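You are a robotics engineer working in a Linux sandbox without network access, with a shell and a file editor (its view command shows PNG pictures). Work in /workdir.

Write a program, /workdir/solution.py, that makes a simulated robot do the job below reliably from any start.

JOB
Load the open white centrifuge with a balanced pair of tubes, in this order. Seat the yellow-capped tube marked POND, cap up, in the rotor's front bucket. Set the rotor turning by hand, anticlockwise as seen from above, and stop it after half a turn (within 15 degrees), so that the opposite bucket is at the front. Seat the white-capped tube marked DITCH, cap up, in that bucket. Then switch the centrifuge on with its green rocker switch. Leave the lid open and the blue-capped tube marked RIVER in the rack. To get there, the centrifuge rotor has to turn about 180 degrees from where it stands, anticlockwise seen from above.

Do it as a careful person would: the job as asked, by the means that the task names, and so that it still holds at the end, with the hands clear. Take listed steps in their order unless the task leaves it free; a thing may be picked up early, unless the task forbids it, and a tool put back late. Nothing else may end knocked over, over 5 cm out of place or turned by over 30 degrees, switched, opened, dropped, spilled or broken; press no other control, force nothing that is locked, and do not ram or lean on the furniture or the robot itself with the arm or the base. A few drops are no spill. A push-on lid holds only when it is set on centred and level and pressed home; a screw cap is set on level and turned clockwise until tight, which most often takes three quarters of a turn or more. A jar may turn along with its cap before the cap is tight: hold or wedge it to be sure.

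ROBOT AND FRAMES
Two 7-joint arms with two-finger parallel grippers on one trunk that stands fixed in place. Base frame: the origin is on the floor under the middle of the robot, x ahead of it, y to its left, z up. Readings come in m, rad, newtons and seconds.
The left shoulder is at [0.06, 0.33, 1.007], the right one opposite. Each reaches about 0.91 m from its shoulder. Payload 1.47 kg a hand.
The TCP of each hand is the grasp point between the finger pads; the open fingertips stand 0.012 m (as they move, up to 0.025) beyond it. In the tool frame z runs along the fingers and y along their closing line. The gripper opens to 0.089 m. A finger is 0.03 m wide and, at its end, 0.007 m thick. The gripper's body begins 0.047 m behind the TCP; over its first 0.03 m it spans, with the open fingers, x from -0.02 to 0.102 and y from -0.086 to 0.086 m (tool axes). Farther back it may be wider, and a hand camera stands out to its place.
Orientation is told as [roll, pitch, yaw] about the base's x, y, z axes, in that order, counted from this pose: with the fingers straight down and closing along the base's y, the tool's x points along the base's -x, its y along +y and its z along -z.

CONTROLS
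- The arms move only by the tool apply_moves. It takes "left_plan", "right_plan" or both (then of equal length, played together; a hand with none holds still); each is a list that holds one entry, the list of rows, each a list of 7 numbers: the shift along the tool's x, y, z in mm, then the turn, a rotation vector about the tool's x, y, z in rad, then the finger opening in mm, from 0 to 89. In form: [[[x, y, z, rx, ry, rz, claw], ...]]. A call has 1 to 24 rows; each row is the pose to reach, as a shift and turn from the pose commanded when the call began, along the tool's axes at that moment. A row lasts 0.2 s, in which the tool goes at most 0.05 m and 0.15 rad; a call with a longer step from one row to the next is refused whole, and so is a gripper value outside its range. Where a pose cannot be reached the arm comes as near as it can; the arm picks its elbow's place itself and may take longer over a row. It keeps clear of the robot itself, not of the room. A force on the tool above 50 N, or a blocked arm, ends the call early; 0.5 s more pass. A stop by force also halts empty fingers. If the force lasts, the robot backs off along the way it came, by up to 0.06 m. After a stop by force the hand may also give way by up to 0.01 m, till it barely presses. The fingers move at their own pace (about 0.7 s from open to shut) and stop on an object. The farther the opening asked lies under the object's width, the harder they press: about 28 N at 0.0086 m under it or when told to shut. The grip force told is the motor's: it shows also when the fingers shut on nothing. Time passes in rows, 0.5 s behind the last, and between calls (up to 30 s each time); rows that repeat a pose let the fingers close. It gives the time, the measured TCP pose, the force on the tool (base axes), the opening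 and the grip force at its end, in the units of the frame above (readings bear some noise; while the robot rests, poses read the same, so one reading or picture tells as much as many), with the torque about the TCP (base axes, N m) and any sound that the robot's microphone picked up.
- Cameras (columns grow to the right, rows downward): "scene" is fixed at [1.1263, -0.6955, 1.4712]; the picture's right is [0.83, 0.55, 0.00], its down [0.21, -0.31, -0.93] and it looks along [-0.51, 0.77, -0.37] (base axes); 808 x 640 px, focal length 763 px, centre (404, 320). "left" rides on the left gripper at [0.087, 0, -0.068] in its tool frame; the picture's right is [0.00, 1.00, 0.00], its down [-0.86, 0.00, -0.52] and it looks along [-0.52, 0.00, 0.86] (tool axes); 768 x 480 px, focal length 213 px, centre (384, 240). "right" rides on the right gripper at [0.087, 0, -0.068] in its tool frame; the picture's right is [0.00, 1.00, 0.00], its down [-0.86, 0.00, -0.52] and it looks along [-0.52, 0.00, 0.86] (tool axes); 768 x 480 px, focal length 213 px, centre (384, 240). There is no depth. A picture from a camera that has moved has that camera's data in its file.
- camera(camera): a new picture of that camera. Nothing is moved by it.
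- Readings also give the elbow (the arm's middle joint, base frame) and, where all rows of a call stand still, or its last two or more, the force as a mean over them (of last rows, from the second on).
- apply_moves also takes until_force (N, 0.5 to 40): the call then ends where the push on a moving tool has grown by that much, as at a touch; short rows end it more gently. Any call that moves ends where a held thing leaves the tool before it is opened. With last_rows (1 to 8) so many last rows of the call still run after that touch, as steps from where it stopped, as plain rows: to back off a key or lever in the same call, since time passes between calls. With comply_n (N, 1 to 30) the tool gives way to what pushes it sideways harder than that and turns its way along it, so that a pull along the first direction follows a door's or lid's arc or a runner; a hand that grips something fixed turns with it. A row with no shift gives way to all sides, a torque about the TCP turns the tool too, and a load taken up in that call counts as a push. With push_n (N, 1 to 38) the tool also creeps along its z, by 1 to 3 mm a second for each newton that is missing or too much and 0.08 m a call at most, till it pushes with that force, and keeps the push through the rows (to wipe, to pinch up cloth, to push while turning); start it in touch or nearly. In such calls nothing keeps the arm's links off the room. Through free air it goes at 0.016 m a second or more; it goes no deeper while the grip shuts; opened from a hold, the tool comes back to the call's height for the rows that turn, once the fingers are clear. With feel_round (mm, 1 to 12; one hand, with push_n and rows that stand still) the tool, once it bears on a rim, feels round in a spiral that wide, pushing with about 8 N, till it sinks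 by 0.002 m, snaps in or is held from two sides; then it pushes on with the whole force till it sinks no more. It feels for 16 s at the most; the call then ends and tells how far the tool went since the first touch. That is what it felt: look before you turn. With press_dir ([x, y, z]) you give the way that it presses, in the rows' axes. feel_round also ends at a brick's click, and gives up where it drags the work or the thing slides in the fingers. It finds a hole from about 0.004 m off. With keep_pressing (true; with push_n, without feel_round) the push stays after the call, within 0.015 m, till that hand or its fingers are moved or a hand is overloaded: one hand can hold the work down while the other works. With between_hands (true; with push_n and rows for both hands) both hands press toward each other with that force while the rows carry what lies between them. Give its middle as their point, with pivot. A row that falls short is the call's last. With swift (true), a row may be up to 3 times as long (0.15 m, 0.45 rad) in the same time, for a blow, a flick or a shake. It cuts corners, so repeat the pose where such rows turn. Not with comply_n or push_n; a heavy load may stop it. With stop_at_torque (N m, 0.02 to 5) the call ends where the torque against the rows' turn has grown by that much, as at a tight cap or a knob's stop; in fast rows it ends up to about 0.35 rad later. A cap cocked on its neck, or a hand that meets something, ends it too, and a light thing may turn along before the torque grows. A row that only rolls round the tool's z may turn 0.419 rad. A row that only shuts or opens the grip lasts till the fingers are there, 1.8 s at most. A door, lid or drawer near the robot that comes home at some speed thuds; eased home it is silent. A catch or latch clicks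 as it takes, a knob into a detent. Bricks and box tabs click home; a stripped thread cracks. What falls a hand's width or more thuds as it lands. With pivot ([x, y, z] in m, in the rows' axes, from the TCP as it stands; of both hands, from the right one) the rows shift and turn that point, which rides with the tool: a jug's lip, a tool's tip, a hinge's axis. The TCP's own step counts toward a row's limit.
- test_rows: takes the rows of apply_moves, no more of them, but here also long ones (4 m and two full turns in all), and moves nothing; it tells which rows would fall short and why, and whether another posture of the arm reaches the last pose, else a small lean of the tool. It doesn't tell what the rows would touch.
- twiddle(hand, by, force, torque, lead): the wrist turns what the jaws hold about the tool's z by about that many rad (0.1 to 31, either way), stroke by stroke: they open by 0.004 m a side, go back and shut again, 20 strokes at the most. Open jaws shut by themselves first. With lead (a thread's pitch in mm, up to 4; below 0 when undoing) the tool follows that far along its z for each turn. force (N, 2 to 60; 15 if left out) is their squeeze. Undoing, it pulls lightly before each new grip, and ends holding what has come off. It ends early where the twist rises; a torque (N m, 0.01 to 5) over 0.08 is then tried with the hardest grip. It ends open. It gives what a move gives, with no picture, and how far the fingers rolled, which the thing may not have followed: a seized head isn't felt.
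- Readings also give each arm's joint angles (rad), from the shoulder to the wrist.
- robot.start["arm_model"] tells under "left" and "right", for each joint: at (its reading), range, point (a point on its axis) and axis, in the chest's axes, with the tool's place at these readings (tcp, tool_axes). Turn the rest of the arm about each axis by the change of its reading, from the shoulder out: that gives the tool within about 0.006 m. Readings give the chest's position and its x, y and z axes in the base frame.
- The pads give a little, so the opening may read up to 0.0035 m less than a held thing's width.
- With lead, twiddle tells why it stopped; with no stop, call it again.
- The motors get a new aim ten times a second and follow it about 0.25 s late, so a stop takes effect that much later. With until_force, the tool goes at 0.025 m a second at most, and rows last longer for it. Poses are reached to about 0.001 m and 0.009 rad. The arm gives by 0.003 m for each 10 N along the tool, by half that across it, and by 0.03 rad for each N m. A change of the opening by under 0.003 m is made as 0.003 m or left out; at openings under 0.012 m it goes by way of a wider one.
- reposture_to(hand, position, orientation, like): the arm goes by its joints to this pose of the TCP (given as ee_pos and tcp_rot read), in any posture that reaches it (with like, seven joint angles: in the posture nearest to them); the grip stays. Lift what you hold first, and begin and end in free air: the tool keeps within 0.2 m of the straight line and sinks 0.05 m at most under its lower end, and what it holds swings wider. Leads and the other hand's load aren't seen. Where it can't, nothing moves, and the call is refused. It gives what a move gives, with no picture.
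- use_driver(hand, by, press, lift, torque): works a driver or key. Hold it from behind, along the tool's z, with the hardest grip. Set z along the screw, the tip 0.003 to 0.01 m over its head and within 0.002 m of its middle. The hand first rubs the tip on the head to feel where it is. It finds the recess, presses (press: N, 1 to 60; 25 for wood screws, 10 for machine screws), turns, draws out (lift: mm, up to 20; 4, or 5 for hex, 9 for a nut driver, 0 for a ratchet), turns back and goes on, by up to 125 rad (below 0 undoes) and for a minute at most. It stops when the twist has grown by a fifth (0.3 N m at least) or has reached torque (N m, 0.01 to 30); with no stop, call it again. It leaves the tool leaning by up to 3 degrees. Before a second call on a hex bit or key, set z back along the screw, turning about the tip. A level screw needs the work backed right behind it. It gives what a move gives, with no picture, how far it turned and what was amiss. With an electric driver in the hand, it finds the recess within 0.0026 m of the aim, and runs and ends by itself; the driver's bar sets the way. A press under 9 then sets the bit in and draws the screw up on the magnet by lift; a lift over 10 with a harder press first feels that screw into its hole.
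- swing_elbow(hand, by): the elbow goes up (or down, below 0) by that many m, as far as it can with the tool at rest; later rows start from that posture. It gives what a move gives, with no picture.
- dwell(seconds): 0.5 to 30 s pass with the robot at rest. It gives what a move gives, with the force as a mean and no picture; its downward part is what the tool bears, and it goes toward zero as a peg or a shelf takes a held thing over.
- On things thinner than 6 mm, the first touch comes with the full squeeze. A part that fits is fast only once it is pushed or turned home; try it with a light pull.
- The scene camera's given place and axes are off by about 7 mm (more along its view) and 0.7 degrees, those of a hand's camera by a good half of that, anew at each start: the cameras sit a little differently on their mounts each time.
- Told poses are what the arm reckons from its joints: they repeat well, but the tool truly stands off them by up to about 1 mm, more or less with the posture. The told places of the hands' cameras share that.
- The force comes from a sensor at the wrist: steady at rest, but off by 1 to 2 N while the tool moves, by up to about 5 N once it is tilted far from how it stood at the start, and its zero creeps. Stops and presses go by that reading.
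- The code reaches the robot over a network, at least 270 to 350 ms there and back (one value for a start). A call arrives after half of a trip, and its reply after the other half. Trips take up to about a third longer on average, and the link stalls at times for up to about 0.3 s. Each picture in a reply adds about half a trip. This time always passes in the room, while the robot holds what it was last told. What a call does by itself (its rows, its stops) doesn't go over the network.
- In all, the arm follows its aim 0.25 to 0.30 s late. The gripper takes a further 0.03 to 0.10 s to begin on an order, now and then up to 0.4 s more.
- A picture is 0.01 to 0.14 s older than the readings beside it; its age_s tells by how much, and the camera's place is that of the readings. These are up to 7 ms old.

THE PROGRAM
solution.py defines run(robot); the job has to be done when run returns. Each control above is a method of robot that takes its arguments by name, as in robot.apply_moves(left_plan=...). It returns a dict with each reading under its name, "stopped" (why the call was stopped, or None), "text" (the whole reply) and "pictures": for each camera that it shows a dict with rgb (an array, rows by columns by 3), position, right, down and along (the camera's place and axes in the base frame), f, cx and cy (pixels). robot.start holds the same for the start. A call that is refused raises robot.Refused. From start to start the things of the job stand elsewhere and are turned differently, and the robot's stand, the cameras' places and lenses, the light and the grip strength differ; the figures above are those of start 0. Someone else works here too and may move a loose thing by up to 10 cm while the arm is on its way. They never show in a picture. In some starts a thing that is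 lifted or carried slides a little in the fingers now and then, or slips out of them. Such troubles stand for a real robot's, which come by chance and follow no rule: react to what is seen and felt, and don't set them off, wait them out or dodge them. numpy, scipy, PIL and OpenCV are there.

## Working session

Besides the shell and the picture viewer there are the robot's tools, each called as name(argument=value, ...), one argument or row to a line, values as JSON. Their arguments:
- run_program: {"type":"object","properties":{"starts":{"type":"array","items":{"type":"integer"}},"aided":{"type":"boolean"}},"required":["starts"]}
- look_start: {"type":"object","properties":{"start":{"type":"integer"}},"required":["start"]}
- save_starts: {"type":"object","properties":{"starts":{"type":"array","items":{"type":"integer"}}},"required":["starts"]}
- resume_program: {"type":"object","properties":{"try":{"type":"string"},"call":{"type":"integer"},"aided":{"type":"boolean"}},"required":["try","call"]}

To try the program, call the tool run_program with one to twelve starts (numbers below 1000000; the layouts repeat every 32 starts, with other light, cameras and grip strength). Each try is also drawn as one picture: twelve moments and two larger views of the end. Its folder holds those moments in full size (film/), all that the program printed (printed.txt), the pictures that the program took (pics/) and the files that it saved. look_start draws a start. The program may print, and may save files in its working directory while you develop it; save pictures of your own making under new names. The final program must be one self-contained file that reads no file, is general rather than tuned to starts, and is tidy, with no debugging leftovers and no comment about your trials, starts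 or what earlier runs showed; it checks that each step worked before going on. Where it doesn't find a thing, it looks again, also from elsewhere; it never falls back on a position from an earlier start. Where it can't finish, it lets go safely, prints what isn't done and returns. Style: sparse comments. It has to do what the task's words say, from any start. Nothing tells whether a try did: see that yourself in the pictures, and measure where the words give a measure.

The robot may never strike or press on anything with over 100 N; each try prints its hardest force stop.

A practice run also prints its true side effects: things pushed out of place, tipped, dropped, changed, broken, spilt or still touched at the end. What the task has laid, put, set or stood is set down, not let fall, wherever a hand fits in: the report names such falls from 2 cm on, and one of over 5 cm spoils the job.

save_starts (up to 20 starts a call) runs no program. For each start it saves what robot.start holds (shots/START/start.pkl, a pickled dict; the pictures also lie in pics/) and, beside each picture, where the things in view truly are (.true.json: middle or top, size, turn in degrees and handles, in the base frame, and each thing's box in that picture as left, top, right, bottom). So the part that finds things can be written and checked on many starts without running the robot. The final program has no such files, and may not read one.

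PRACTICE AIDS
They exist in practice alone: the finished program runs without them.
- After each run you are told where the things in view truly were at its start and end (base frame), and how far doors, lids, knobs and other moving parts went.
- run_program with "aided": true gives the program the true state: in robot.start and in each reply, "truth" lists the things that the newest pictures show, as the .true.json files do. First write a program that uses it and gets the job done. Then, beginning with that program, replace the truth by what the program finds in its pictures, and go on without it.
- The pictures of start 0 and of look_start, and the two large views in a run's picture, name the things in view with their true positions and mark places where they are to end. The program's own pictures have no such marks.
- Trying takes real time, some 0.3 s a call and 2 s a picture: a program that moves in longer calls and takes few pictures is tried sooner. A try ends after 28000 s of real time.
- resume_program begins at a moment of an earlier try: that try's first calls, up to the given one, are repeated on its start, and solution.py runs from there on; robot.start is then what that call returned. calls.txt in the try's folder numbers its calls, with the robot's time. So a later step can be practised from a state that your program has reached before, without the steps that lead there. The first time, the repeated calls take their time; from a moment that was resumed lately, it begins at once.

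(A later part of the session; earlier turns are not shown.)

View /tmp/m_left1.png

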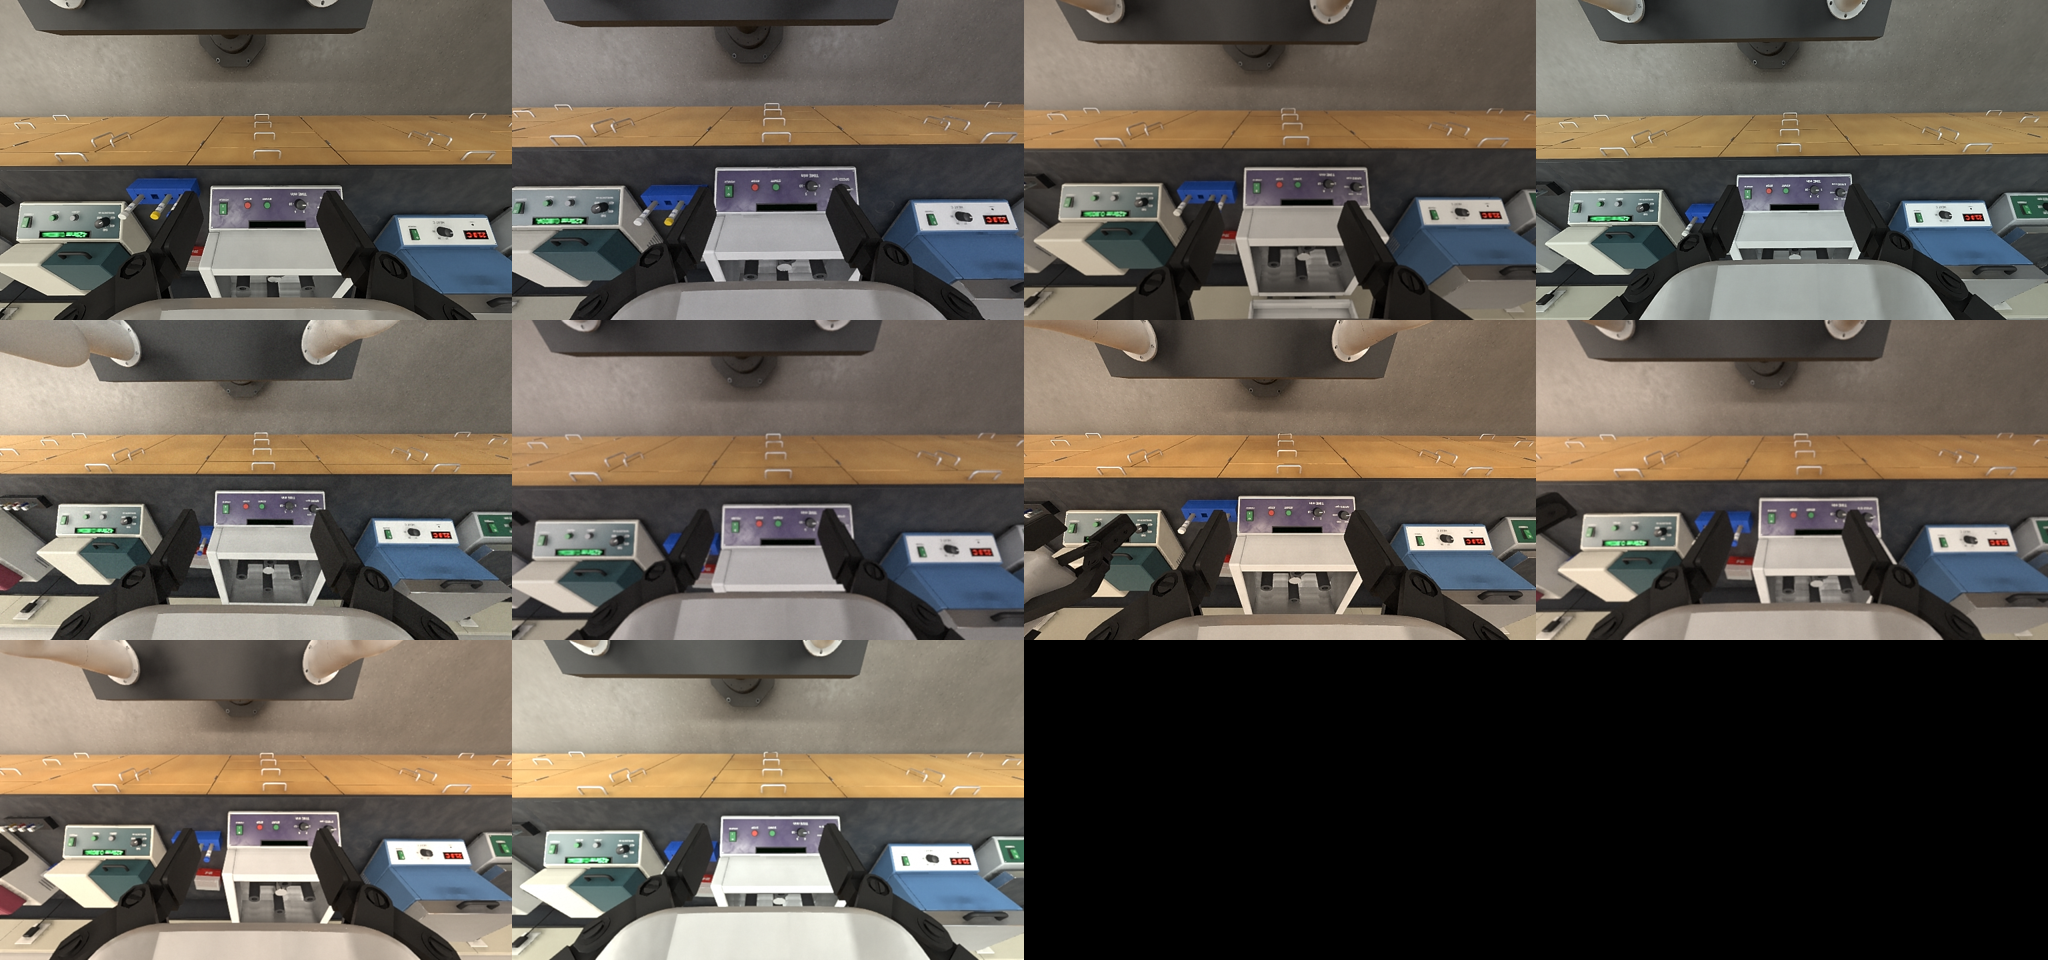

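View /workdir/shots/4/pics/000_scene.png

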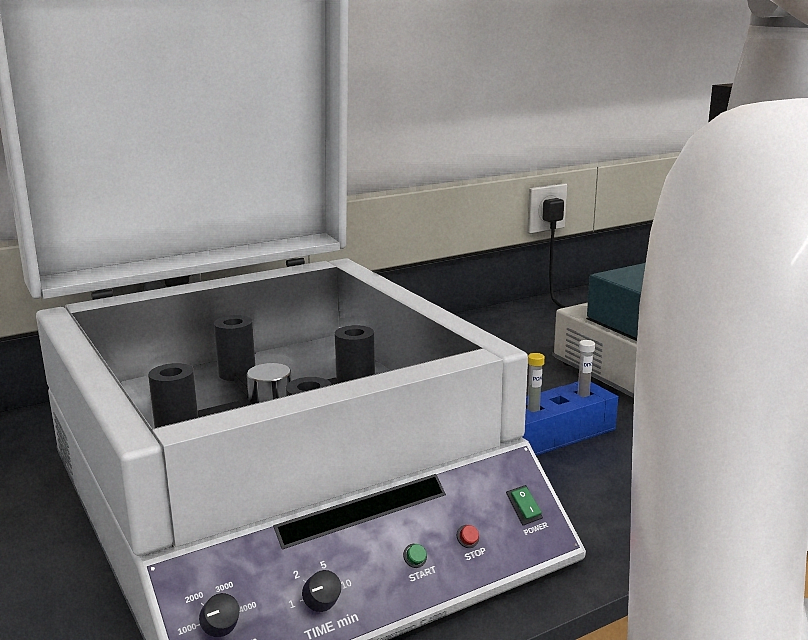

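```bash
mkdir -p /workdir/dev; cd /workdir
python3 - <<'E'
import pickle, numpy as np
np.set_printoptions(precision=4,suppress=True)
from scipy.spatial.transform import Rotation as Ro
for i in range(22):
    s=pickle.load(open(f'shots/{i}/start.pkl','rb'))
    o=f'{i} '
    for h in('left','right'):
        R=Ro.from_euler('xyz',s[h+'_tcp_rot']).as_matrix()@np.diag([-1,1,-1.])
        p=s['pictures'][h]
        o+=f"{h[0]} {R.T@(p['position']-s[h+'_ee_pos'])} {R.T@p['along']} f{p['f']} q7 {s[h+'_joint angles'][6]} | "
    print(o)
E
```

```text
0 l [ 0.0872 -0.0001 -0.0674] [-0.5162  0.0018  0.8566] f213.2 q7 -2.468 | r [ 0.0865 -0.0006 -0.0682] [-0.5157  0.001   0.8568] f213.2 q7 -2.417 | 
1 l [ 0.0861  0.0006 -0.0672] [-0.5171  0.0016  0.8559] f213.2 q7 -2.438 | r [ 0.0869  0.0003 -0.0683] [-0.5161  0.0027  0.8566] f213.2 q7 2.459 | 
2 l [ 0.0862 -0.0004 -0.0672] [-0.5174  0.0009  0.8558] f213.2 q7 -2.602 | r [ 0.0851  0.0004 -0.0667] [-0.5173  0.0007  0.8558] f213.2 q7 -2.506 | 
3 l [ 0.086   0.0003 -0.0672] [-0.5171  0.0005  0.8559] f213.2 q7 -2.459 | r [ 0.087   0.0002 -0.0682] [-0.5177 -0.0007  0.8556] f213.2 q7 -2.386 | 
4 l [ 0.087   0.0007 -0.0673] [-0.5164 -0.      0.8564] f213.2 q7 -2.423 | r [ 0.0869 -0.0001 -0.068 ] [-0.516   0.0003  0.8566] f213.2 q7 2.377 | 
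5 l [ 0.0858  0.0008 -0.0671] [-0.5157 -0.001   0.8568] f213.2 q7 -2.171 | r [ 0.0873  0.0001 -0.0684] [-0.516   0.      0.8566] f213.2 q7 -2.37 | 
6 l [ 0.0872 -0.0005 -0.0672] [-0.5173  0.0015  0.8558] f213.2 q7 -2.426 | r [ 0.0861 -0.0005 -0.0682] [-0.5176 -0.0002  0.8556] f213.2 q7 -2.478 | 
7 l [ 0.0869 -0.0005 -0.0672] [-0.5173  0.0013  0.8559] f213.2 q7 -2.525 | r [ 0.086  -0.0002 -0.0681] [-0.5171  0.0004  0.8559] f213.2 q7 -2.213 | 
8 l [ 0.0859  0.0005 -0.067 ] [-0.5179 -0.001   0.8555] f213.2 q7 -2.452 | r [ 0.0869  0.0002 -0.0685] [-0.5171  0.0003  0.856 ] f213.2 q7 -2.426 | 
9 l [ 0.086  -0.0005 -0.0671] [-0.5181  0.0001  0.8554] f213.2 q7 -2.499 | r [ 0.0862  0.0002 -0.0682] [-0.5189  0.0005  0.8549] f213.2 q7 -2.429 | 
10 l [ 0.0883 -0.0007 -0.0665] [-0.517   0.0001  0.856 ] f213.2 q7 -2.477 | r [ 0.0862  0.0003 -0.0683] [-0.5182  0.0006  0.8553] f213.2 q7 -2.396 | 
11 l [ 0.0866 -0.0007 -0.0673] [-0.5163  0.      0.8564] f213.2 q7 -2.417 | r [ 0.086   0.0002 -0.0683] [-0.5167  0.0008  0.8562] f213.2 q7 -2.536 | 
12 l [ 0.0859 -0.0002 -0.0674] [-0.518   0.0001  0.8554] f213.2 q7 -2.463 | r [ 0.0865  0.0005 -0.0681] [-0.5176 -0.0012  0.8557] f213.2 q7 -2.4 | 
13 l [ 0.0873  0.0007 -0.067 ] [-0.5159 -0.0003  0.8567] f213.2 q7 -2.492 | r [ 0.0872 -0.0005 -0.0686] [-0.5153 -0.0008  0.8571] f213.2 q7 -2.484 | 
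14 l [ 0.0873  0.0004 -0.067 ] [-0.5179 -0.0004  0.8554] f213.2 q7 -2.463 | r [ 0.0869 -0.0007 -0.0682] [-0.5181 -0.0005  0.8554] f213.2 q7 -2.398 | 
15 l [ 0.086   0.0001 -0.0673] [-0.5179  0.0003  0.8554] f213.2 q7 -2.531 | r [ 0.0867  0.0005 -0.0686] [-0.5177 -0.0007  0.8556] f213.2 q7 -2.431 | 
16 l [ 0.0867  0.0006 -0.0671] [-0.5168 -0.0019  0.8561] f213.2 q7 -2.403 | r [ 0.0866 -0.0002 -0.0682] [-0.5169 -0.001   0.8561] f213.2 q7 2.389 | 
17 l [ 0.0872  0.0009 -0.0673] [-0.5167  0.0022  0.8562] f213.2 q7 -2.487 | r [ 0.0869 -0.0001 -0.0685] [-0.5157  0.0012  0.8567] f213.2 q7 -2.395 | 
18 l [ 0.0873  0.0004 -0.0671] [-0.5159  0.0009  0.8566] f213.2 q7 -2.416 | r [ 0.0868 -0.0006 -0.0686] [-0.515   0.0001  0.8572] f213.2 q7 -2.457 | 
19 l [ 0.0857 -0.0003 -0.0672] [-0.5165 -0.0006  0.8563] f213.2 q7 -2.536 | r [ 0.0866  0.0004 -0.0683] [-0.5177 -0.0012  0.8555] f213.2 q7 -2.461 | 
20 l [ 0.0858  0.0002 -0.0672] [-0.5174 -0.0019  0.8557] f213.2 q7 -2.429 | r [ 0.0869  0.0004 -0.0679] [-0.5176 -0.0009  0.8557] f213.2 q7 -2.421 | 
21 l [ 0.0865 -0.0007 -0.0672] [-0.518  -0.0009  0.8553] f213.2 q7 -2.456 | r [ 0.0862  0.0001 -0.068 ] [-0.5183 -0.0001  0.8552] f213.2 q7 -2.464 | 
```

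```bash
cd /workdir; cat > solution.py <<'E'
import numpy as np, pickle, time
from scipy.spatial.transform import Rotation as Ro
R0=np.diag([-1.,1,-1])
def tool(psi,th):
    z=np.array([np.sin(th)*np.cos(psi),np.sin(th)*np.sin(psi),-np.cos(th)])
    x=np.array([np.cos(th)*np.cos(psi),np.cos(th)*np.sin(psi),np.sin(th)])
    return np.column_stack([x,np.cross(z,x),z])
def run(robot):
    st={'r':robot.start}
    log=[]
    def pose(h):
        r=st['r']; return np.array(r[h+'_ee_pos']),Ro.from_euler('xyz',r[h+'_tcp_rot']).as_matrix()@R0
    def rec(r,tag):
        st['r']=r if 'left_ee_pos' in r else st['r']
        print(tag,'|',r['text'].replace('\n','; '),list(r.get('pictures',{})))
        log.append((tag,r))
    def go(h,p,R,g=89):
        p0,Ra=pose(h)
        d=Ra.T@(np.array(p)-p0); w=Ro.from_matrix(Ra.T@R).as_rotvec()
        n=int(max(np.linalg.norm(d)/.04,np.linalg.norm(w)/.13))+1
        rows=[[*(1000*d*k/n),*(w*k/n),g] for k in range(1,n+1)]
        rec(robot.apply_moves(**{h+'_plan':[rows]}),'go')
    def roll(h):
        q=st['r'][h+'_joint angles'][6]
        s=-np.sign(q)
        rows=[[0,0,0,0,0,s*np.pi*k/9,89] for k in range(1,10)]
        rec(robot.apply_moves(**{h+'_plan':[rows]}),'roll')
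    roll('left'); roll('right')
    D=np.radians
    go('left',[.5,.22,1.3],tool(0,D(45)))
    rec(robot.camera(camera='left'),'cam')
    go('left',[.72,.22,1.27],tool(0,D(50)))
    go('left',[.78,.22,1.2],tool(0,D(50)),17)
    go('left',[.76,.32,1.2],tool(D(-10),D(50)),0)
    go('left',[.74,.12,1.2],tool(D(0),D(50)),89)
    go('left',[.55,.06,1.2],tool(D(0),D(45)),89)
    go('left',[.55,.06,1.03],tool(D(0),D(45)),89)
    go('left',[.45,.3,1.25],tool(D(0),D(45)),89)
    go('right',[.55,-.2,1.15],tool(D(10),D(45)),89)
    go('right',[.6,-.2,1.07],tool(D(10),D(45)),89)
    print(robot.test_rows(right_plan=[[[0,0,300,0,0,0,89],[0,0,600,0,0,0,89]]]))
    pickle.dump(log,open('log.pkl','wb'))
E
```

```text
(no output)
```

run_program(
  starts=[0],
  aided=true,
)

```text
start 0: the program ran to its end; ended at 22 s after 14 calls; force stops 0; side effects: none; picture: runs/004_start0/film.png
truly, at the start (base frame, m): centrifuge tube middle [0.64, -0.138, 0.973], turned -90.0 degrees; centrifuge rotor middle [0.89, 0.22, 1.041], turned to 0.0 degrees (shut 0.0, open 180.0); centrifuge tube middle [0.64, -0.222, 0.973], turned -90.0 degrees; centrifuge power switch middle [0.626, 0.055, 0.975], turned to -7.0 degrees (shut -7.0, open 7.0); centrifuge tube middle [0.64, -0.096, 0.973], turned -90.0 degrees; tube rack middle [0.64, -0.159, 0.935], turned -90.0 degrees
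truly, at the end (base frame, m): centrifuge tube middle [0.64, -0.138, 0.973], turned -90.0 degrees; centrifuge rotor middle [0.89, 0.22, 1.041], turned to 0.0 degrees (shut 0.0, open 180.0); centrifuge tube middle [0.64, -0.222, 0.973], turned -90.0 degrees; centrifuge power switch middle [0.626, 0.055, 0.975], turned to -7.0 degrees (shut -7.0, open 7.0); centrifuge tube middle [0.64, -0.096, 0.973], turned -90.0 degrees; tube rack middle [0.64, -0.159, 0.935], turned -90.0 degrees; photometer wavelength dial middle [0.693, -0.355, 0.975], turned to 0.0 degrees (shut 0.0, open 240.0); photometer zero button middle [0.685, -0.46, 0.961], slid to -0.0 (shut 0.0, open 0.004); photometer lid middle [0.852, -0.401, 1.049], turned to -0.0 degrees (shut 0.0, open 100.0); centrifuge stop button middle [0.618, 0.13, 0.968], slid to -0.0 (shut 0.0, open 0.004); photometer read button middle [0.685, -0.53, 0.961], slid to -0.0 (shut 0.0, open 0.004); centrifuge start button middle [0.618, 0.19, 0.968], slid to -0.0 (shut 0.0, open 0.004); spectrophotometer middle [0.83, -0.48, 0.99], turned -90.0 degrees; tip box lid middle [1.0, -0.13, 0.962], turned -95.0 degrees; pipette tip box middle [1.0, -0.13, 0.936], turned -95.0 degrees
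truly, parts that move: centrifuge rotor turns from 0 (shut) to 180 (open) degrees: 0 at the start, 0 to 0 on the way, 0 at the end; centrifuge power switch turns from -7 (shut) to 7 (open) degrees: -7 at the start, -7 to -7 on the way, -7 at the end; photometer wavelength dial turns from 0 (shut) to 240 (open) degrees: 0 at the start, 0 to 0 on the way, 0 at the end; photometer zero button slides from 0 (shut) to 4 (open) mm: -0 at the start, -0 to -0 on the way, -0 at the end; photometer lid turns from 0 (shut) to 100 (open) degrees: -0 at the start, -0 to -0 on the way, -0 at the end; centrifuge stop button slides from 0 (shut) to 4 (open) mm: -0 at the start, -0 to -0 on the way, -0 at the end; photometer read button slides from 0 (shut) to 4 (open) mm: -0 at the start, -0 to -0 on the way, -0 at the end; centrifuge start button slides from 0 (shut) to 4 (open) mm: -0 at the start, -0 to -0 on the way, -0 at the end
e tube', 'centre': [0.64, -0.222, 0.973], 'size': [0.02, 0.02, 0.118], 'yaw': -90.0, 'tilt': 0, 'foot_top_z': [0.914, 1.032]}, {'name': 'centrifuge power switch', 'centre': [0.626, 0.055, 0.975], 'handles': [[0.615, 0.055, 0.971]], 'moves': 'turns', 'axis': [0.0, -1.0, 0.0], 'pivot': [0.627, 0.055, 0.974], 'now': -7.0, 'shut_open': [-7.0, 7.0]}, {'name': 'centrifuge tube', 'centre': [0.64, -0.096, 0.973], 'size': [0.02, 0.02, 0.118], 'yaw': -90.0, 'tilt': 0, 'foot_top_z': [0.914, 1.032]}, {'name': 'tube rack', 'centre': [0.64, -0.159, 0.935], 'size': [0.19, 0.064, 0.05], 'yaw': -90.0, 'tilt': 0, 'foot_top_z': [0.91, 0.96]}, {'name': 'photometer wavelength dial', 'centre': [0.693, -0.355, 0.975], 'handles': [[0.691, -0.355, 0.978]], 'moves': 'turns', 'axis': [0.57, 0.0, -0.82], 'pivot': [0.699, -0.355, 0.966], 'now': 0.0, 'shut_open': [0.0, 240.0]}, {'name':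 'photometer zero button', 'centre': [0.685, -0.46, 0.961], 'handles': [[0.682, -0.46, 0.965]], 'moves': 'slides', 'axis': [0.57, 0.0, -0.82], 'now': -0.0, 'shut_open': [0.0, 0.004]}, {'name': 'photometer lid', 'centre': [0.852, -0.401, 1.049], 'handles': [[0.732, -0.4, 1.05]], 'moves': 'turns', 'axis': [0.0, 1.0, 0.0], 'pivot': [0.956, -0.48, 1.007], 'now': -0.0, 'shut_open': [0.0, 100.0]}, {'name': 'centrifuge stop button', 'centre': [0.618, 0.13, 0.968], 'handles': [[0.616, 0.13, 0.971]], 'moves': 'slides', 'axis': [0.62, 0.0, -0.78], 'now': -0.0, 'shut_open': [0.0, 0.004]}, {'name': 'photometer read button', 'centre': [0.685, -0.53, 0.961], 'handles': [[0.682, -0.53, 0.965]], 'moves': 'slides', 'axis': [0.57, 0.0, -0.82], 'now': -0.0, 'shut_open': [0.0, 0.004]}, {'name': 'centrifuge start button', 'centre': [0.618, 0.19, 0.968], 'handles': [[0.616, 0.19, 0.971]], 'moves': 'slides', 'axis': [0.62, 0.0, -0.78], 'now': -0.0, 'shut_open': [0.0, 0.004]}, {'name': 'spectrophotometer', 'centre': [0.83, -0.48, 0.99], 'size': [0.36, 0.36, 0.16], 'yaw': -90.0, 'tilt': 0, 'foot_top_z': [0.91, 1.07]}, {'name': 'tip box lid', 'centre': [1.0, -0.13, 0.962], 'size': [0.12, 0.084, 0.024], 'yaw': -95.0, 'tilt': 0, 'foot_top_z': [0.95, 0.974]}, {'name': 'pipette tip box', 'centre': [1.0, -0.13, 0.936], 'size': [0.12, 0.084, 0.052], 'yaw': -95.0, 'tilt': 0, 'foot_top_z': [0.91, 0.962]}, {'name': 'photometer power switch', 'centre': [0.696, -0.62, 0.97], 'handles': [[0.686, -0.62, 0.964]], 'moves': 'turns', 'axis': [0.0, -1.0, 0.0], 'pivot': [0.697, -0.62, 0.969], 'now': 7.0, 'shut_open': [-7.0, 7.0]}], 'pictures': {}}
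```

```bash
cd /workdir; ls runs/004_start0 runs/004_start0/pics | head -80; cat runs/004_start0/calls.txt | cut -c1-200; cut -c1-700 runs/004_start0/printed.txt | sed 's/chest position.*1.0\]\]//' | head -14
```

```text
runs/004_start0:
calls.txt
film
film.png
log.pkl
pics
printed.txt
solution.py

runs/004_start0/pics:
000_left.json
000_left.png
000_right.json
000_right.png
000_scene.json
000_scene.png
005_left.json
005_left.png
1 2.9 s apply_moves
2 5.7 s apply_moves
3 6.9 s apply_moves
4 7.4 s camera
5 8.7 s apply_moves
6 10.4 s apply_moves
7 11.6 s apply_moves
8 13.3 s apply_moves
9 14.5 s apply_moves
10 15.7 s apply_moves
11 16.8 s apply_moves
12 19.3 s apply_moves
13 20.9 s apply_moves
14 21.3 s test_rows
roll | t: 2.9; left_ee_pos: [0.2852, 0.1438, 1.2972]; left_tcp_rot: [0.0, -0.002, -1.792]; left_wrist_force: [0.1, 0.1, 0.1]; left_ft_torque: [-0.02, 0.01, 0.0]; left_grip_width: 0.0887; left_finger_force: 0.0; left_joint angles: [3.06, -0.972, -0.407, 1.166, -0.983, 2.735, -3.054]; left_elbow: [0.2761, 0.3269, 1.2121]; left hand out of reach, approached as far as the arm can: row 6 (row 6: joint 1, 7 at its end (1 is at the shoulder); short by 0.001 m and 0.297 rad); right_ee_pos: [0.3522, -0.1715, 1.21]; right_tcp_rot: [0.0, 0.0, 0.0]; right_wrist_force: [0.0, -0.2, 0.2]; right_ft_torque: [0.03, 0.0, 0.0]; right_grip_width: 0.0887; right_finger_force: 0.1; right_joint angles: [1.21, -0.44,
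roll | t: 5.7; left_ee_pos: [0.285, 0.1445, 1.2974]; left_tcp_rot: [0.0, -0.003, -1.792]; left_wrist_force: [-0.1, 0.2, 0.2]; left_ft_torque: [-0.03, -0.02, 0.0]; left_grip_width: 0.0887; left_finger_force: 0.1; left_joint angles: [3.058, -0.972, -0.407, 1.166, -0.979, 2.735, -3.054]; left_elbow: [0.2761, 0.3269, 1.2121]; right_ee_pos: [0.3522, -0.1709, 1.21]; right_tcp_rot: [0.002, -0.001, 3.136]; right_wrist_force: [0.1, 0.0, 0.1]; right_ft_torque: [0.0, 0.01, 0.0]; right_grip_width: 0.0887; right_finger_force: 0.1; right_joint angles: [0.562, -0.368, -0.045, 1.696, -0.017, 1.817, 0.524]; right_elbow: [0.0131, -0.362, 1.299]; right joints allow a turn about the tool's z of: [2.793, -4.712]
go | t: 6.9; left_ee_pos: [0.2851, 0.1445, 1.2973]; left_tcp_rot: [0.0, -0.003, -1.792]; left_wrist_force: [0.1, 0.0, 0.1]; left_ft_torque: [-0.01, 0.0, -0.01]; left_grip_width: 0.0887; left_finger_force: 0.1; left_joint angles: [3.058, -0.972, -0.405, 1.166, -0.981, 2.735, -3.054]; left_elbow: [0.2761, 0.3269, 1.2121]; left hand out of reach, approached as far as the arm can: row 1 (row 1: joint 1, 7 at its end (1 is at the shoulder); short by 0.019 m and 0.122 rad); right_ee_pos: [0.3523, -0.1711, 1.2101]; right_tcp_rot: [0.002, -0.002, 3.14]; right_wrist_force: [0.1, -0.1, 0.1]; right_ft_torque: [0.01, 0.01, 0.0]; right_grip_width: 0.0887; right_finger_force: 0.1; right_joint angles: [0.5
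cam | taken ['left']
go | t: 8.7; left_ee_pos: [0.2851, 0.1445, 1.2973]; left_tcp_rot: [0.0, -0.003, -1.792]; left_wrist_force: [0.0, 0.2, 0.1]; left_ft_torque: [-0.03, 0.0, -0.01]; left_grip_width: 0.0887; left_finger_force: 0.0; left_joint angles: [3.058, -0.972, -0.405, 1.166, -0.981, 2.735, -3.054]; left_elbow: [0.2761, 0.3269, 1.2121]; left hand out of reach, approached as far as the arm can: row 1 (row 1: joint 1, 7 at its end (1 is at the shoulder); short by 0.034 m and 0.122 rad); right_ee_pos: [0.3523, -0.1711, 1.2101]; right_tcp_rot: [0.002, -0.002, 3.14]; right_wrist_force: [0.1, 0.0, 0.1]; right_ft_torque: [0.0, 0.01, 0.0]; right_grip_width: 0.0887; right_finger_force: 0.0; right_joint angles: [0.564
go | t: 10.4; left_ee_pos: [0.2851, 0.1445, 1.2973]; left_tcp_rot: [0.0, -0.003, -1.792]; left_wrist_force: [0.1, 0.1, 0.1]; left_ft_torque: [-0.02, 0.01, -0.01]; left_grip_width: 0.0167; left_finger_force: 0.0; left_joint angles: [3.058, -0.972, -0.405, 1.166, -0.981, 2.735, -3.054]; left_elbow: [0.2761, 0.3269, 1.2121]; left hand out of reach, approached as far as the arm can: row 1 (row 1: joint 1, 7 at its end (1 is at the shoulder); short by 0.039 m and 0.122 rad); right_ee_pos: [0.3523, -0.1711, 1.2101]; right_tcp_rot: [0.002, -0.002, 3.14]; right_wrist_force: [0.1, 0.0, 0.1]; right_ft_torque: [-0.01, 0.01, 0.0]; right_grip_width: 0.0887; right_finger_force: 0.1; right_joint angles: [0
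go | t: 11.6; left_ee_pos: [0.2851, 0.1445, 1.2973]; left_tcp_rot: [0.0, -0.003, -1.792]; left_wrist_force: [0.0, 0.1, 0.0]; left_ft_torque: [-0.03, -0.01, -0.01]; left_grip_width: 0.0; left_finger_force: 22.3; left_joint angles: [3.058, -0.972, -0.405, 1.166, -0.981, 2.735, -3.054]; left_elbow: [0.2761, 0.3269, 1.2121]; left hand out of reach, approached as far as the arm can: row 1 (row 1: joint 1, 7 at its end (1 is at the shoulder); short by 0.037 m and 0.122 rad); right_ee_pos: [0.3523, -0.1711, 1.2101]; right_tcp_rot: [0.002, -0.002, 3.14]; right_wrist_force: [0.0, 0.0, 0.2]; right_ft_torque: [0.01, 0.01, 0.0]; right_grip_width: 0.0887; right_finger_force: 0.0; right_joint angles: [0.5
go | t: 13.3; left_ee_pos: [0.2851, 0.1445, 1.2973]; left_tcp_rot: [0.0, -0.003, -1.792]; left_wrist_force: [0.1, 0.2, 0.1]; left_ft_torque: [-0.03, 0.01, 0.0]; left_grip_width: 0.0887; left_finger_force: 0.0; left_joint angles: [3.058, -0.972, -0.405, 1.166, -0.981, 2.735, -3.054]; left_elbow: [0.2761, 0.3269, 1.2121]; left hand out of reach, approached as far as the arm can: row 1 (row 1: joint 1, 7 at its end (1 is at the shoulder); short by 0.036 m and 0.122 rad); right_ee_pos: [0.3523, -0.1711, 1.2101]; right_tcp_rot: [0.002, -0.002, 3.14]; right_wrist_force: [0.2, 0.0, 0.2]; right_ft_torque: [0.0, 0.03, 0.0]; right_grip_width: 0.0887; right_finger_force: 0.0; right_joint angles: [0.564
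go | t: 14.5; left_ee_pos: [0.2851, 0.1445, 1.2973]; left_tcp_rot: [0.0, -0.003, -1.792]; left_wrist_force: [0.0, 0.2, 0.3]; left_ft_torque: [-0.03, 0.0, 0.0]; left_grip_width: 0.0887; left_finger_force: 0.1; left_joint angles: [3.058, -0.972, -0.405, 1.166, -0.981, 2.735, -3.054]; left_elbow: [0.2761, 0.3269, 1.2121]; left hand out of reach, approached as far as the arm can: row 1 (row 1: joint 1, 7 at its end (1 is at the shoulder); short by 0.025 m and 0.122 rad); right_ee_pos: [0.3523, -0.1711, 1.2101]; right_tcp_rot: [0.002, -0.002, 3.14]; right_wrist_force: [0.1, 0.0, 0.2]; right_ft_torque: [0.0, 0.02, 0.0]; right_grip_width: 0.0887; right_finger_force: 0.0; right_joint angles: [0.564,
go | t: 15.7; left_ee_pos: [0.2859, 0.145, 1.2961]; left_tcp_rot: [0.0, -0.004, -1.801]; left_wrist_force: [0.1, 0.2, 0.2]; left_ft_torque: [-0.04, 0.01, 0.0]; left_grip_width: 0.0887; left_finger_force: 0.1; left_joint angles: [3.058, -0.979, -0.403, 1.171, -0.981, 2.737, -3.061]; left_elbow: [0.277, 0.3279, 1.211]; left hand out of reach, approached as far as the arm can: row 1 (row 1: joint 1, 7 at its end (1 is at the shoulder); short by 0.031 m and 0.122 rad); right_ee_pos: [0.3524, -0.1711, 1.21]; right_tcp_rot: [0.002, -0.002, 3.14]; right_wrist_force: [0.1, 0.0, 0.1]; right_ft_torque: [-0.01, 0.01, 0.0]; right_grip_width: 0.0887; right_finger_force: 0.0; right_joint angles: [0.564, -
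go | t: 16.8; left_ee_pos: [0.2858, 0.145, 1.2962]; left_tcp_rot: [0.0, -0.004, -1.801]; left_wrist_force: [0.0, 0.1, 0.1]; left_ft_torque: [-0.02, 0.0, 0.0]; left_grip_width: 0.0887; left_finger_force: 0.1; left_joint angles: [3.058, -0.977, -0.403, 1.171, -0.981, 2.737, -3.061]; left_elbow: [0.277, 0.3279, 1.211]; left hand out of reach, approached as far as the arm can: row 1 (row 1: joint 1, 7 at its end (1 is at the shoulder); short by 0.019 m and 0.122 rad); right_ee_pos: [0.3523, -0.1711, 1.2101]; right_tcp_rot: [0.002, -0.002, 3.14]; right_wrist_force: [0.0, 0.1, 0.2]; right_ft_torque: [-0.02, 0.0, 0.0]; right_grip_width: 0.0887; right_finger_force: 0.1; right_joint angles: [0.564, -
go | t: 19.3; left_ee_pos: [0.2857, 0.1449, 1.2962]; left_tcp_rot: [0.0, -0.004, -1.801]; left_wrist_force: [-0.2, 0.1, 0.1]; left_ft_torque: [-0.01, -0.03, 0.0]; left_grip_width: 0.0887; left_finger_force: 0.1; left_joint angles: [3.058, -0.977, -0.403, 1.171, -0.981, 2.737, -3.061]; left_elbow: [0.277, 0.3279, 1.211]; right_ee_pos: [0.5496, -0.1998, 1.1509]; right_tcp_rot: [0.0, 0.782, -2.963]; right_wrist_force: [-0.3, -0.4, -0.2]; right_ft_torque: [0.03, -0.06, 0.04]; right_grip_width: 0.0887; right_finger_force: 0.0; right_joint angles: [0.506, -0.426, -0.202, 2.267, -0.319, 0.531, 0.321]; right_elbow: [-0.0001, -0.375, 1.295]; right joints allow a turn about the tool's z of: [3.665, -3
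go | t: 20.9; left_ee_pos: [0.2857, 0.145, 1.2962]; left_tcp_rot: [0.0, -0.004, -1.801]; left_wrist_force: [-0.1, 0.1, 0.0]; left_ft_torque: [-0.02, -0.01, 0.0]; left_grip_width: 0.0887; left_finger_force: 0.0; left_joint angles: [3.058, -0.977, -0.403, 1.171, -0.981, 2.737, -3.061]; left_elbow: [0.277, 0.3279, 1.211]; right_ee_pos: [0.6007, -0.1998, 1.07]; right_tcp_rot: [-0.005, 0.787, -2.976]; right_wrist_force: [-0.4, -0.2, 0.6]; right_ft_torque: [0.02, 0.02, 0.02]; right_grip_width: 0.0887; right_finger_force: 0.0; right_joint angles: [0.48, -0.195, -0.25, 2.306, -0.319, 0.25, 0.325]; right_elbow: [0.0598, -0.345, 1.304]; right joints allow a turn about the tool's z of: [3.84, -4.014]; 
{'stopped': None, 'text': 'right hand would fall short: row 2 (row 2: the arm is stretched; short by 0.164 m and 0.0 rad; no clear posture reaches the last pose from here)', 'right hand would fall short': 'row 2 (row 2: the arm is stretched; short by 0.164 m and 0.0 rad; no clear posture reaches the last pose from here)', 'truth': [{'name': 'centrifuge tube', 'centre': [0.64, -0.138, 0.973], 'size': [0.02, 0.02, 0.118], 'yaw': -90.0, 'tilt': 0, 'foot_top_z': [0.914, 1.032]}, {'name': 'centrifuge rotor', 'centre': [0.89, 0.22, 1.041], 'moves': 'turns', 'axis': [0.0, 0.0, 1.0], 'pivot': [0.89, 0.22, 1.02], 'now': 0.0, 'shut_open': [0.0, 180.0]}, {'name': 'centrifuge tube', 'centre': [0.64, -0.
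```

View /workdir/runs/004_start0/film.png

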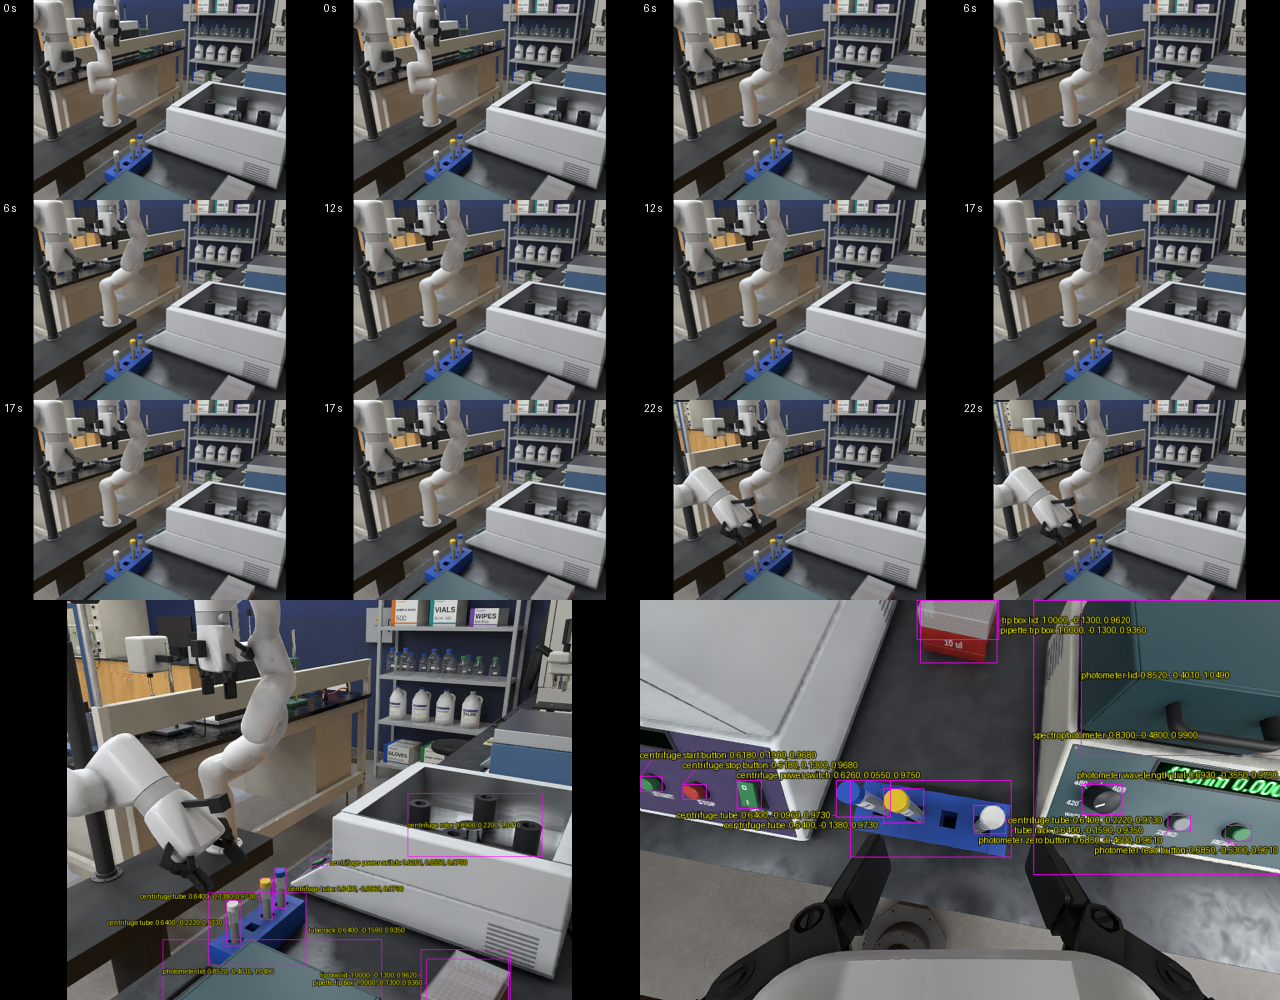

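```bash
cd /workdir; python3 - <<'E'
s=open('solution.py').read()
s=s.replace("s=-np.sign(q)","s=np.sign(q)*(1 if h=='left' else -1)")
s=s.replace("""print(tag,'|',r['text'].replace('\\n','; '),list(r.get('pictures',{})))""","""print(tag,r.get('t'),r.get('stopped'),{k:v for k,v in r.items() if 'hand' in k or 'joint a' in k or 'ee_pos' in k})""")
s=s.replace("""rec(robot.apply_moves(**{h+'_plan':[rows]}),'go')""","""rec(robot.apply_moves(**{h+'_plan':[rows]}),'go')
        log.append(('cam',robot.camera(camera=h)))""")
s=s.replace("    rec(robot.camera(camera='left'),'cam')\n","")
s=s.replace("    print(robot.test_rows(right_plan=[[[0,0,300,0,0,0,89],[0,0,600,0,0,0,89]]]))\n","")
s=s.replace("go('left',[.72,.22,1.27],tool(0,D(50)))","go('left',[.72,.22,1.27],tool(0,D(50)))\n    go('left',[.8,.22,1.25],tool(0,D(65)))")
open('solution.py','w').write(s)
E
```

```text
(no output)
```

run_program(
  starts=[0],
)

```text
start 0: the program ran to its end; ended at 39 s after 24 calls; force stops 0; side effects: none; picture: runs/005_start0/film.png
truly, at the start (base frame, m): centrifuge tube middle [0.64, -0.138, 0.973], turned -90.0 degrees; centrifuge rotor middle [0.89, 0.22, 1.041], turned to 0.0 degrees (shut 0.0, open 180.0); centrifuge tube middle [0.64, -0.222, 0.973], turned -90.0 degrees; centrifuge power switch middle [0.626, 0.055, 0.975], turned to -7.0 degrees (shut -7.0, open 7.0); centrifuge tube middle [0.64, -0.096, 0.973], turned -90.0 degrees; tube rack middle [0.64, -0.159, 0.935], turned -90.0 degrees
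truly, at the end (base frame, m): centrifuge tube middle [0.64, -0.138, 0.973], turned -90.0 degrees; centrifuge rotor middle [0.89, 0.22, 1.041], turned to 0.0 degrees (shut 0.0, open 180.0); centrifuge tube middle [0.64, -0.222, 0.973], turned -90.0 degrees; centrifuge back bucket top [1.0, 0.22, 1.02], turned -90.0 degrees; centrifuge power switch middle [0.626, 0.055, 0.975], turned to -7.0 degrees (shut -7.0, open 7.0); centrifuge tube middle [0.64, -0.096, 0.973], turned -90.0 degrees; tube rack middle [0.64, -0.159, 0.935], turned -90.0 degrees; photometer wavelength dial middle [0.693, -0.355, 0.975], turned to 0.0 degrees (shut 0.0, open 240.0); photometer zero button middle [0.685, -0.46, 0.961], slid to -0.0 (shut 0.0, open 0.004); photometer lid middle [0.852, -0.401, 1.049], turned to -0.0 degrees (shut 0.0, open 100.0); centrifuge time dial middle [0.612, 0.29, 0.972], turned to 0.0 degrees (shut 0.0, open 180.0); centrifuge speed dial middle [0.62, 0.38, 0.978], turned to 0.0 degrees (shut 0.0, open 180.0); centrifuge stop button middle [0.618, 0.13, 0.968], slid to -0.0 (shut 0.0, open 0.004); centrifuge start button middle [0.618, 0.19, 0.968], slid to -0.0 (shut 0.0, open 0.004); photometer read button middle [0.685, -0.53, 0.961], slid to -0.0 (shut 0.0, open 0.004); spectrophotometer middle [0.83, -0.48, 0.99], turned -90.0 degrees
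truly, parts that move: centrifuge rotor turns from 0 (shut) to 180 (open) degrees: 0 at the start, 0 to 0 on the way, 0 at the end; centrifuge power switch turns from -7 (shut) to 7 (open) degrees: -7 at the start, -7 to -7 on the way, -7 at the end; centrifuge start button slides from 0 (shut) to 4 (open) mm: -0 at the start, -0 to -0 on the way, -0 at the end; centrifuge time dial turns from 0 (shut) to 180 (open) degrees: 0 at the start, 0 to 0 on the way, 0 at the end; centrifuge stop button slides from 0 (shut) to 4 (open) mm: -0 at the start, -0 to -0 on the way, -0 at the end; centrifuge speed dial turns from 0 (shut) to 180 (open) degrees: 0 at the start, 0 to 0 on the way, 0 at the end; centrifuge lid turns from 0 (shut) to 85 (open) degrees: 85 at the start, 85 to 85 on the way, 85 at the end; centrifuge bench top drawer slides from 0 (shut) to 400 (open) mm: 0 at the start, 0 to 0 on the way, 0 at the end
37, -0.047, 1.696, -0.017, 1.817, 0.517]}
go 11.7 None {'left_ee_pos': [0.7205, 0.2213, 1.2713], 'left_joint angles': [-0.052, 0.147, 0.286, 1.407, -0.309, 0.756, 0.347], 'right_ee_pos': [0.3523, -0.1714, 1.2101], 'right_joint angles': [0.564, -0.37, -0.047, 1.696, -0.017, 1.817, 0.517]}
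go 14.2 None {'left_ee_pos': [0.8, 0.2199, 1.2495], 'left_joint angles': [0.005, 0.332, 0.176, 1.388, -0.562, 0.339, 0.56], 'right_ee_pos': [0.3523, -0.1715, 1.2101], 'right_joint angles': [0.564, -0.37, -0.047, 1.696, -0.017, 1.817, 0.517]}
go 17.1 None {'left_ee_pos': [0.7797, 0.22, 1.1998], 'left_joint angles': [-0.037, 0.335, 0.269, 1.361, -0.382, 0.621, 0.391], 'right_ee_pos': [0.3523, -0.1714, 1.2101], 'right_joint angles': [0.564, -0.37, -0.047, 1.696, -0.017, 1.817, 0.517]}
go 20.1 None {'left_ee_pos': [0.7601, 0.319, 1.2003], 'left_joint angles': [-0.38, 0.23, 0.426, 1.525, 0.086, 0.541, -0.241], 'right_ee_pos': [0.3523, -0.1712, 1.2101], 'right_joint angles': [0.564, -0.37, -0.045, 1.696, -0.017, 1.817, 0.518]}
go 23.0 None {'left_ee_pos': [0.7406, 0.1192, 1.1998], 'left_joint angles': [0.131, 0.293, 0.279, 1.396, -0.576, 0.693, 0.667], 'right_ee_pos': [0.3523, -0.1714, 1.2101], 'right_joint angles': [0.564, -0.37, -0.045, 1.696, -0.017, 1.817, 0.518]}
go 26.6 None {'left_ee_pos': [0.551, 0.0618, 1.2009], 'left_joint angles': [0.154, -0.188, 0.431, 1.866, -0.459, 0.827, 0.808], 'right_ee_pos': [0.3523, -0.1712, 1.2102], 'right_joint angles': [0.564, -0.37, -0.045, 1.696, -0.017, 1.817, 0.518]}
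go 29.3 None {'left_ee_pos': [0.5499, 0.0589, 1.0297], 'left_joint angles': [0.066, -0.098, 0.499, 2.215, -0.852, 0.471, 1.246], 'right_ee_pos': [0.3523, -0.1711, 1.2101], 'right_joint angles': [0.564, -0.37, -0.045, 1.696, -0.017, 1.817, 0.518]}
go 32.6 None {'left_ee_pos': [0.448, 0.2996, 1.2501], 'left_joint angles': [0.312, -0.789, -0.108, 2.224, -0.278, 0.937, 0.284], 'right_ee_pos': [0.3524, -0.1711, 1.2101], 'right_joint angles': [0.564, -0.37, -0.045, 1.696, -0.017, 1.817, 0.518]}
go 35.7 None {'left_ee_pos': [0.4481, 0.2998, 1.2504], 'left_joint angles': [0.311, -0.787, -0.106, 2.222, -0.278, 0.937, 0.286], 'right_ee_pos': [0.5499, -0.1997, 1.1505], 'right_joint angles': [0.494, -0.426, -0.192, 2.274, -0.323, 0.52, 0.323]}
go 38.1 None {'left_ee_pos': [0.4481, 0.2999, 1.2504], 'left_joint angles': [0.311, -0.787, -0.106, 2.222, -0.278, 0.937, 0.286], 'right_ee_pos': [0.6, -0.2006, 1.0695], 'right_joint angles': [0.483, -0.197, -0.253, 2.307, -0.297, 0.253, 0.298]}
```

```bash
cd /workdir; ls runs/005_start0/pics/*.png; cat > dev/mont.py <<'E'
import sys
from PIL import Image, ImageDraw
def mont(files,out,cols=2,scale=1.0,crop=None):
    ims=[Image.open(f).convert('RGB') for f in files]
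    if crop: ims=[i.crop(crop) for i in ims]
    w,h=int(max(i.width for i in ims)*scale),int(max(i.height for i in ims)*scale)
    M=Image.new('RGB',(w*cols,h*((len(ims)+cols-1)//cols)))
    for j,(i,f) in enumerate(zip(ims,files)):
        i=i.resize((int(i.width*scale),int(i.height*scale)),Image.BICUBIC)
        ImageDraw.Draw(i).text((2,2),'/'.join(f.split('/')[-3::2]),fill=(255,255,0))
        M.paste(i,((j%cols)*w,(j//cols)*h))
    M.save(out)
if __name__=='__main__':
    mont(sys.argv[4:],sys.argv[1],int(sys.argv[2]),float(sys.argv[3]))
E
python3 dev/mont.py /tmp/a.png 2 1 $(ls runs/005_start0/pics/*.png | grep -v 000_ | head -6);python3 dev/mont.py /tmp/b.png 2 1 $(ls runs/005_start0/pics/*.png | grep -v 000_ | sed -n '7p;8p;10p;11p')
```

```text
runs/005_start0/pics/000_left.png
runs/005_start0/pics/000_right.png
runs/005_start0/pics/000_scene.png
runs/005_start0/pics/005_left.png
runs/005_start0/pics/008_left.png
runs/005_start0/pics/010_left.png
runs/005_start0/pics/013_left.png
runs/005_start0/pics/015_left.png
runs/005_start0/pics/018_left.png
runs/005_start0/pics/020_left.png
runs/005_start0/pics/023_left.png
runs/005_start0/pics/025_left.png
runs/005_start0/pics/028_right.png
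runs/005_start0/pics/030_right.png
```

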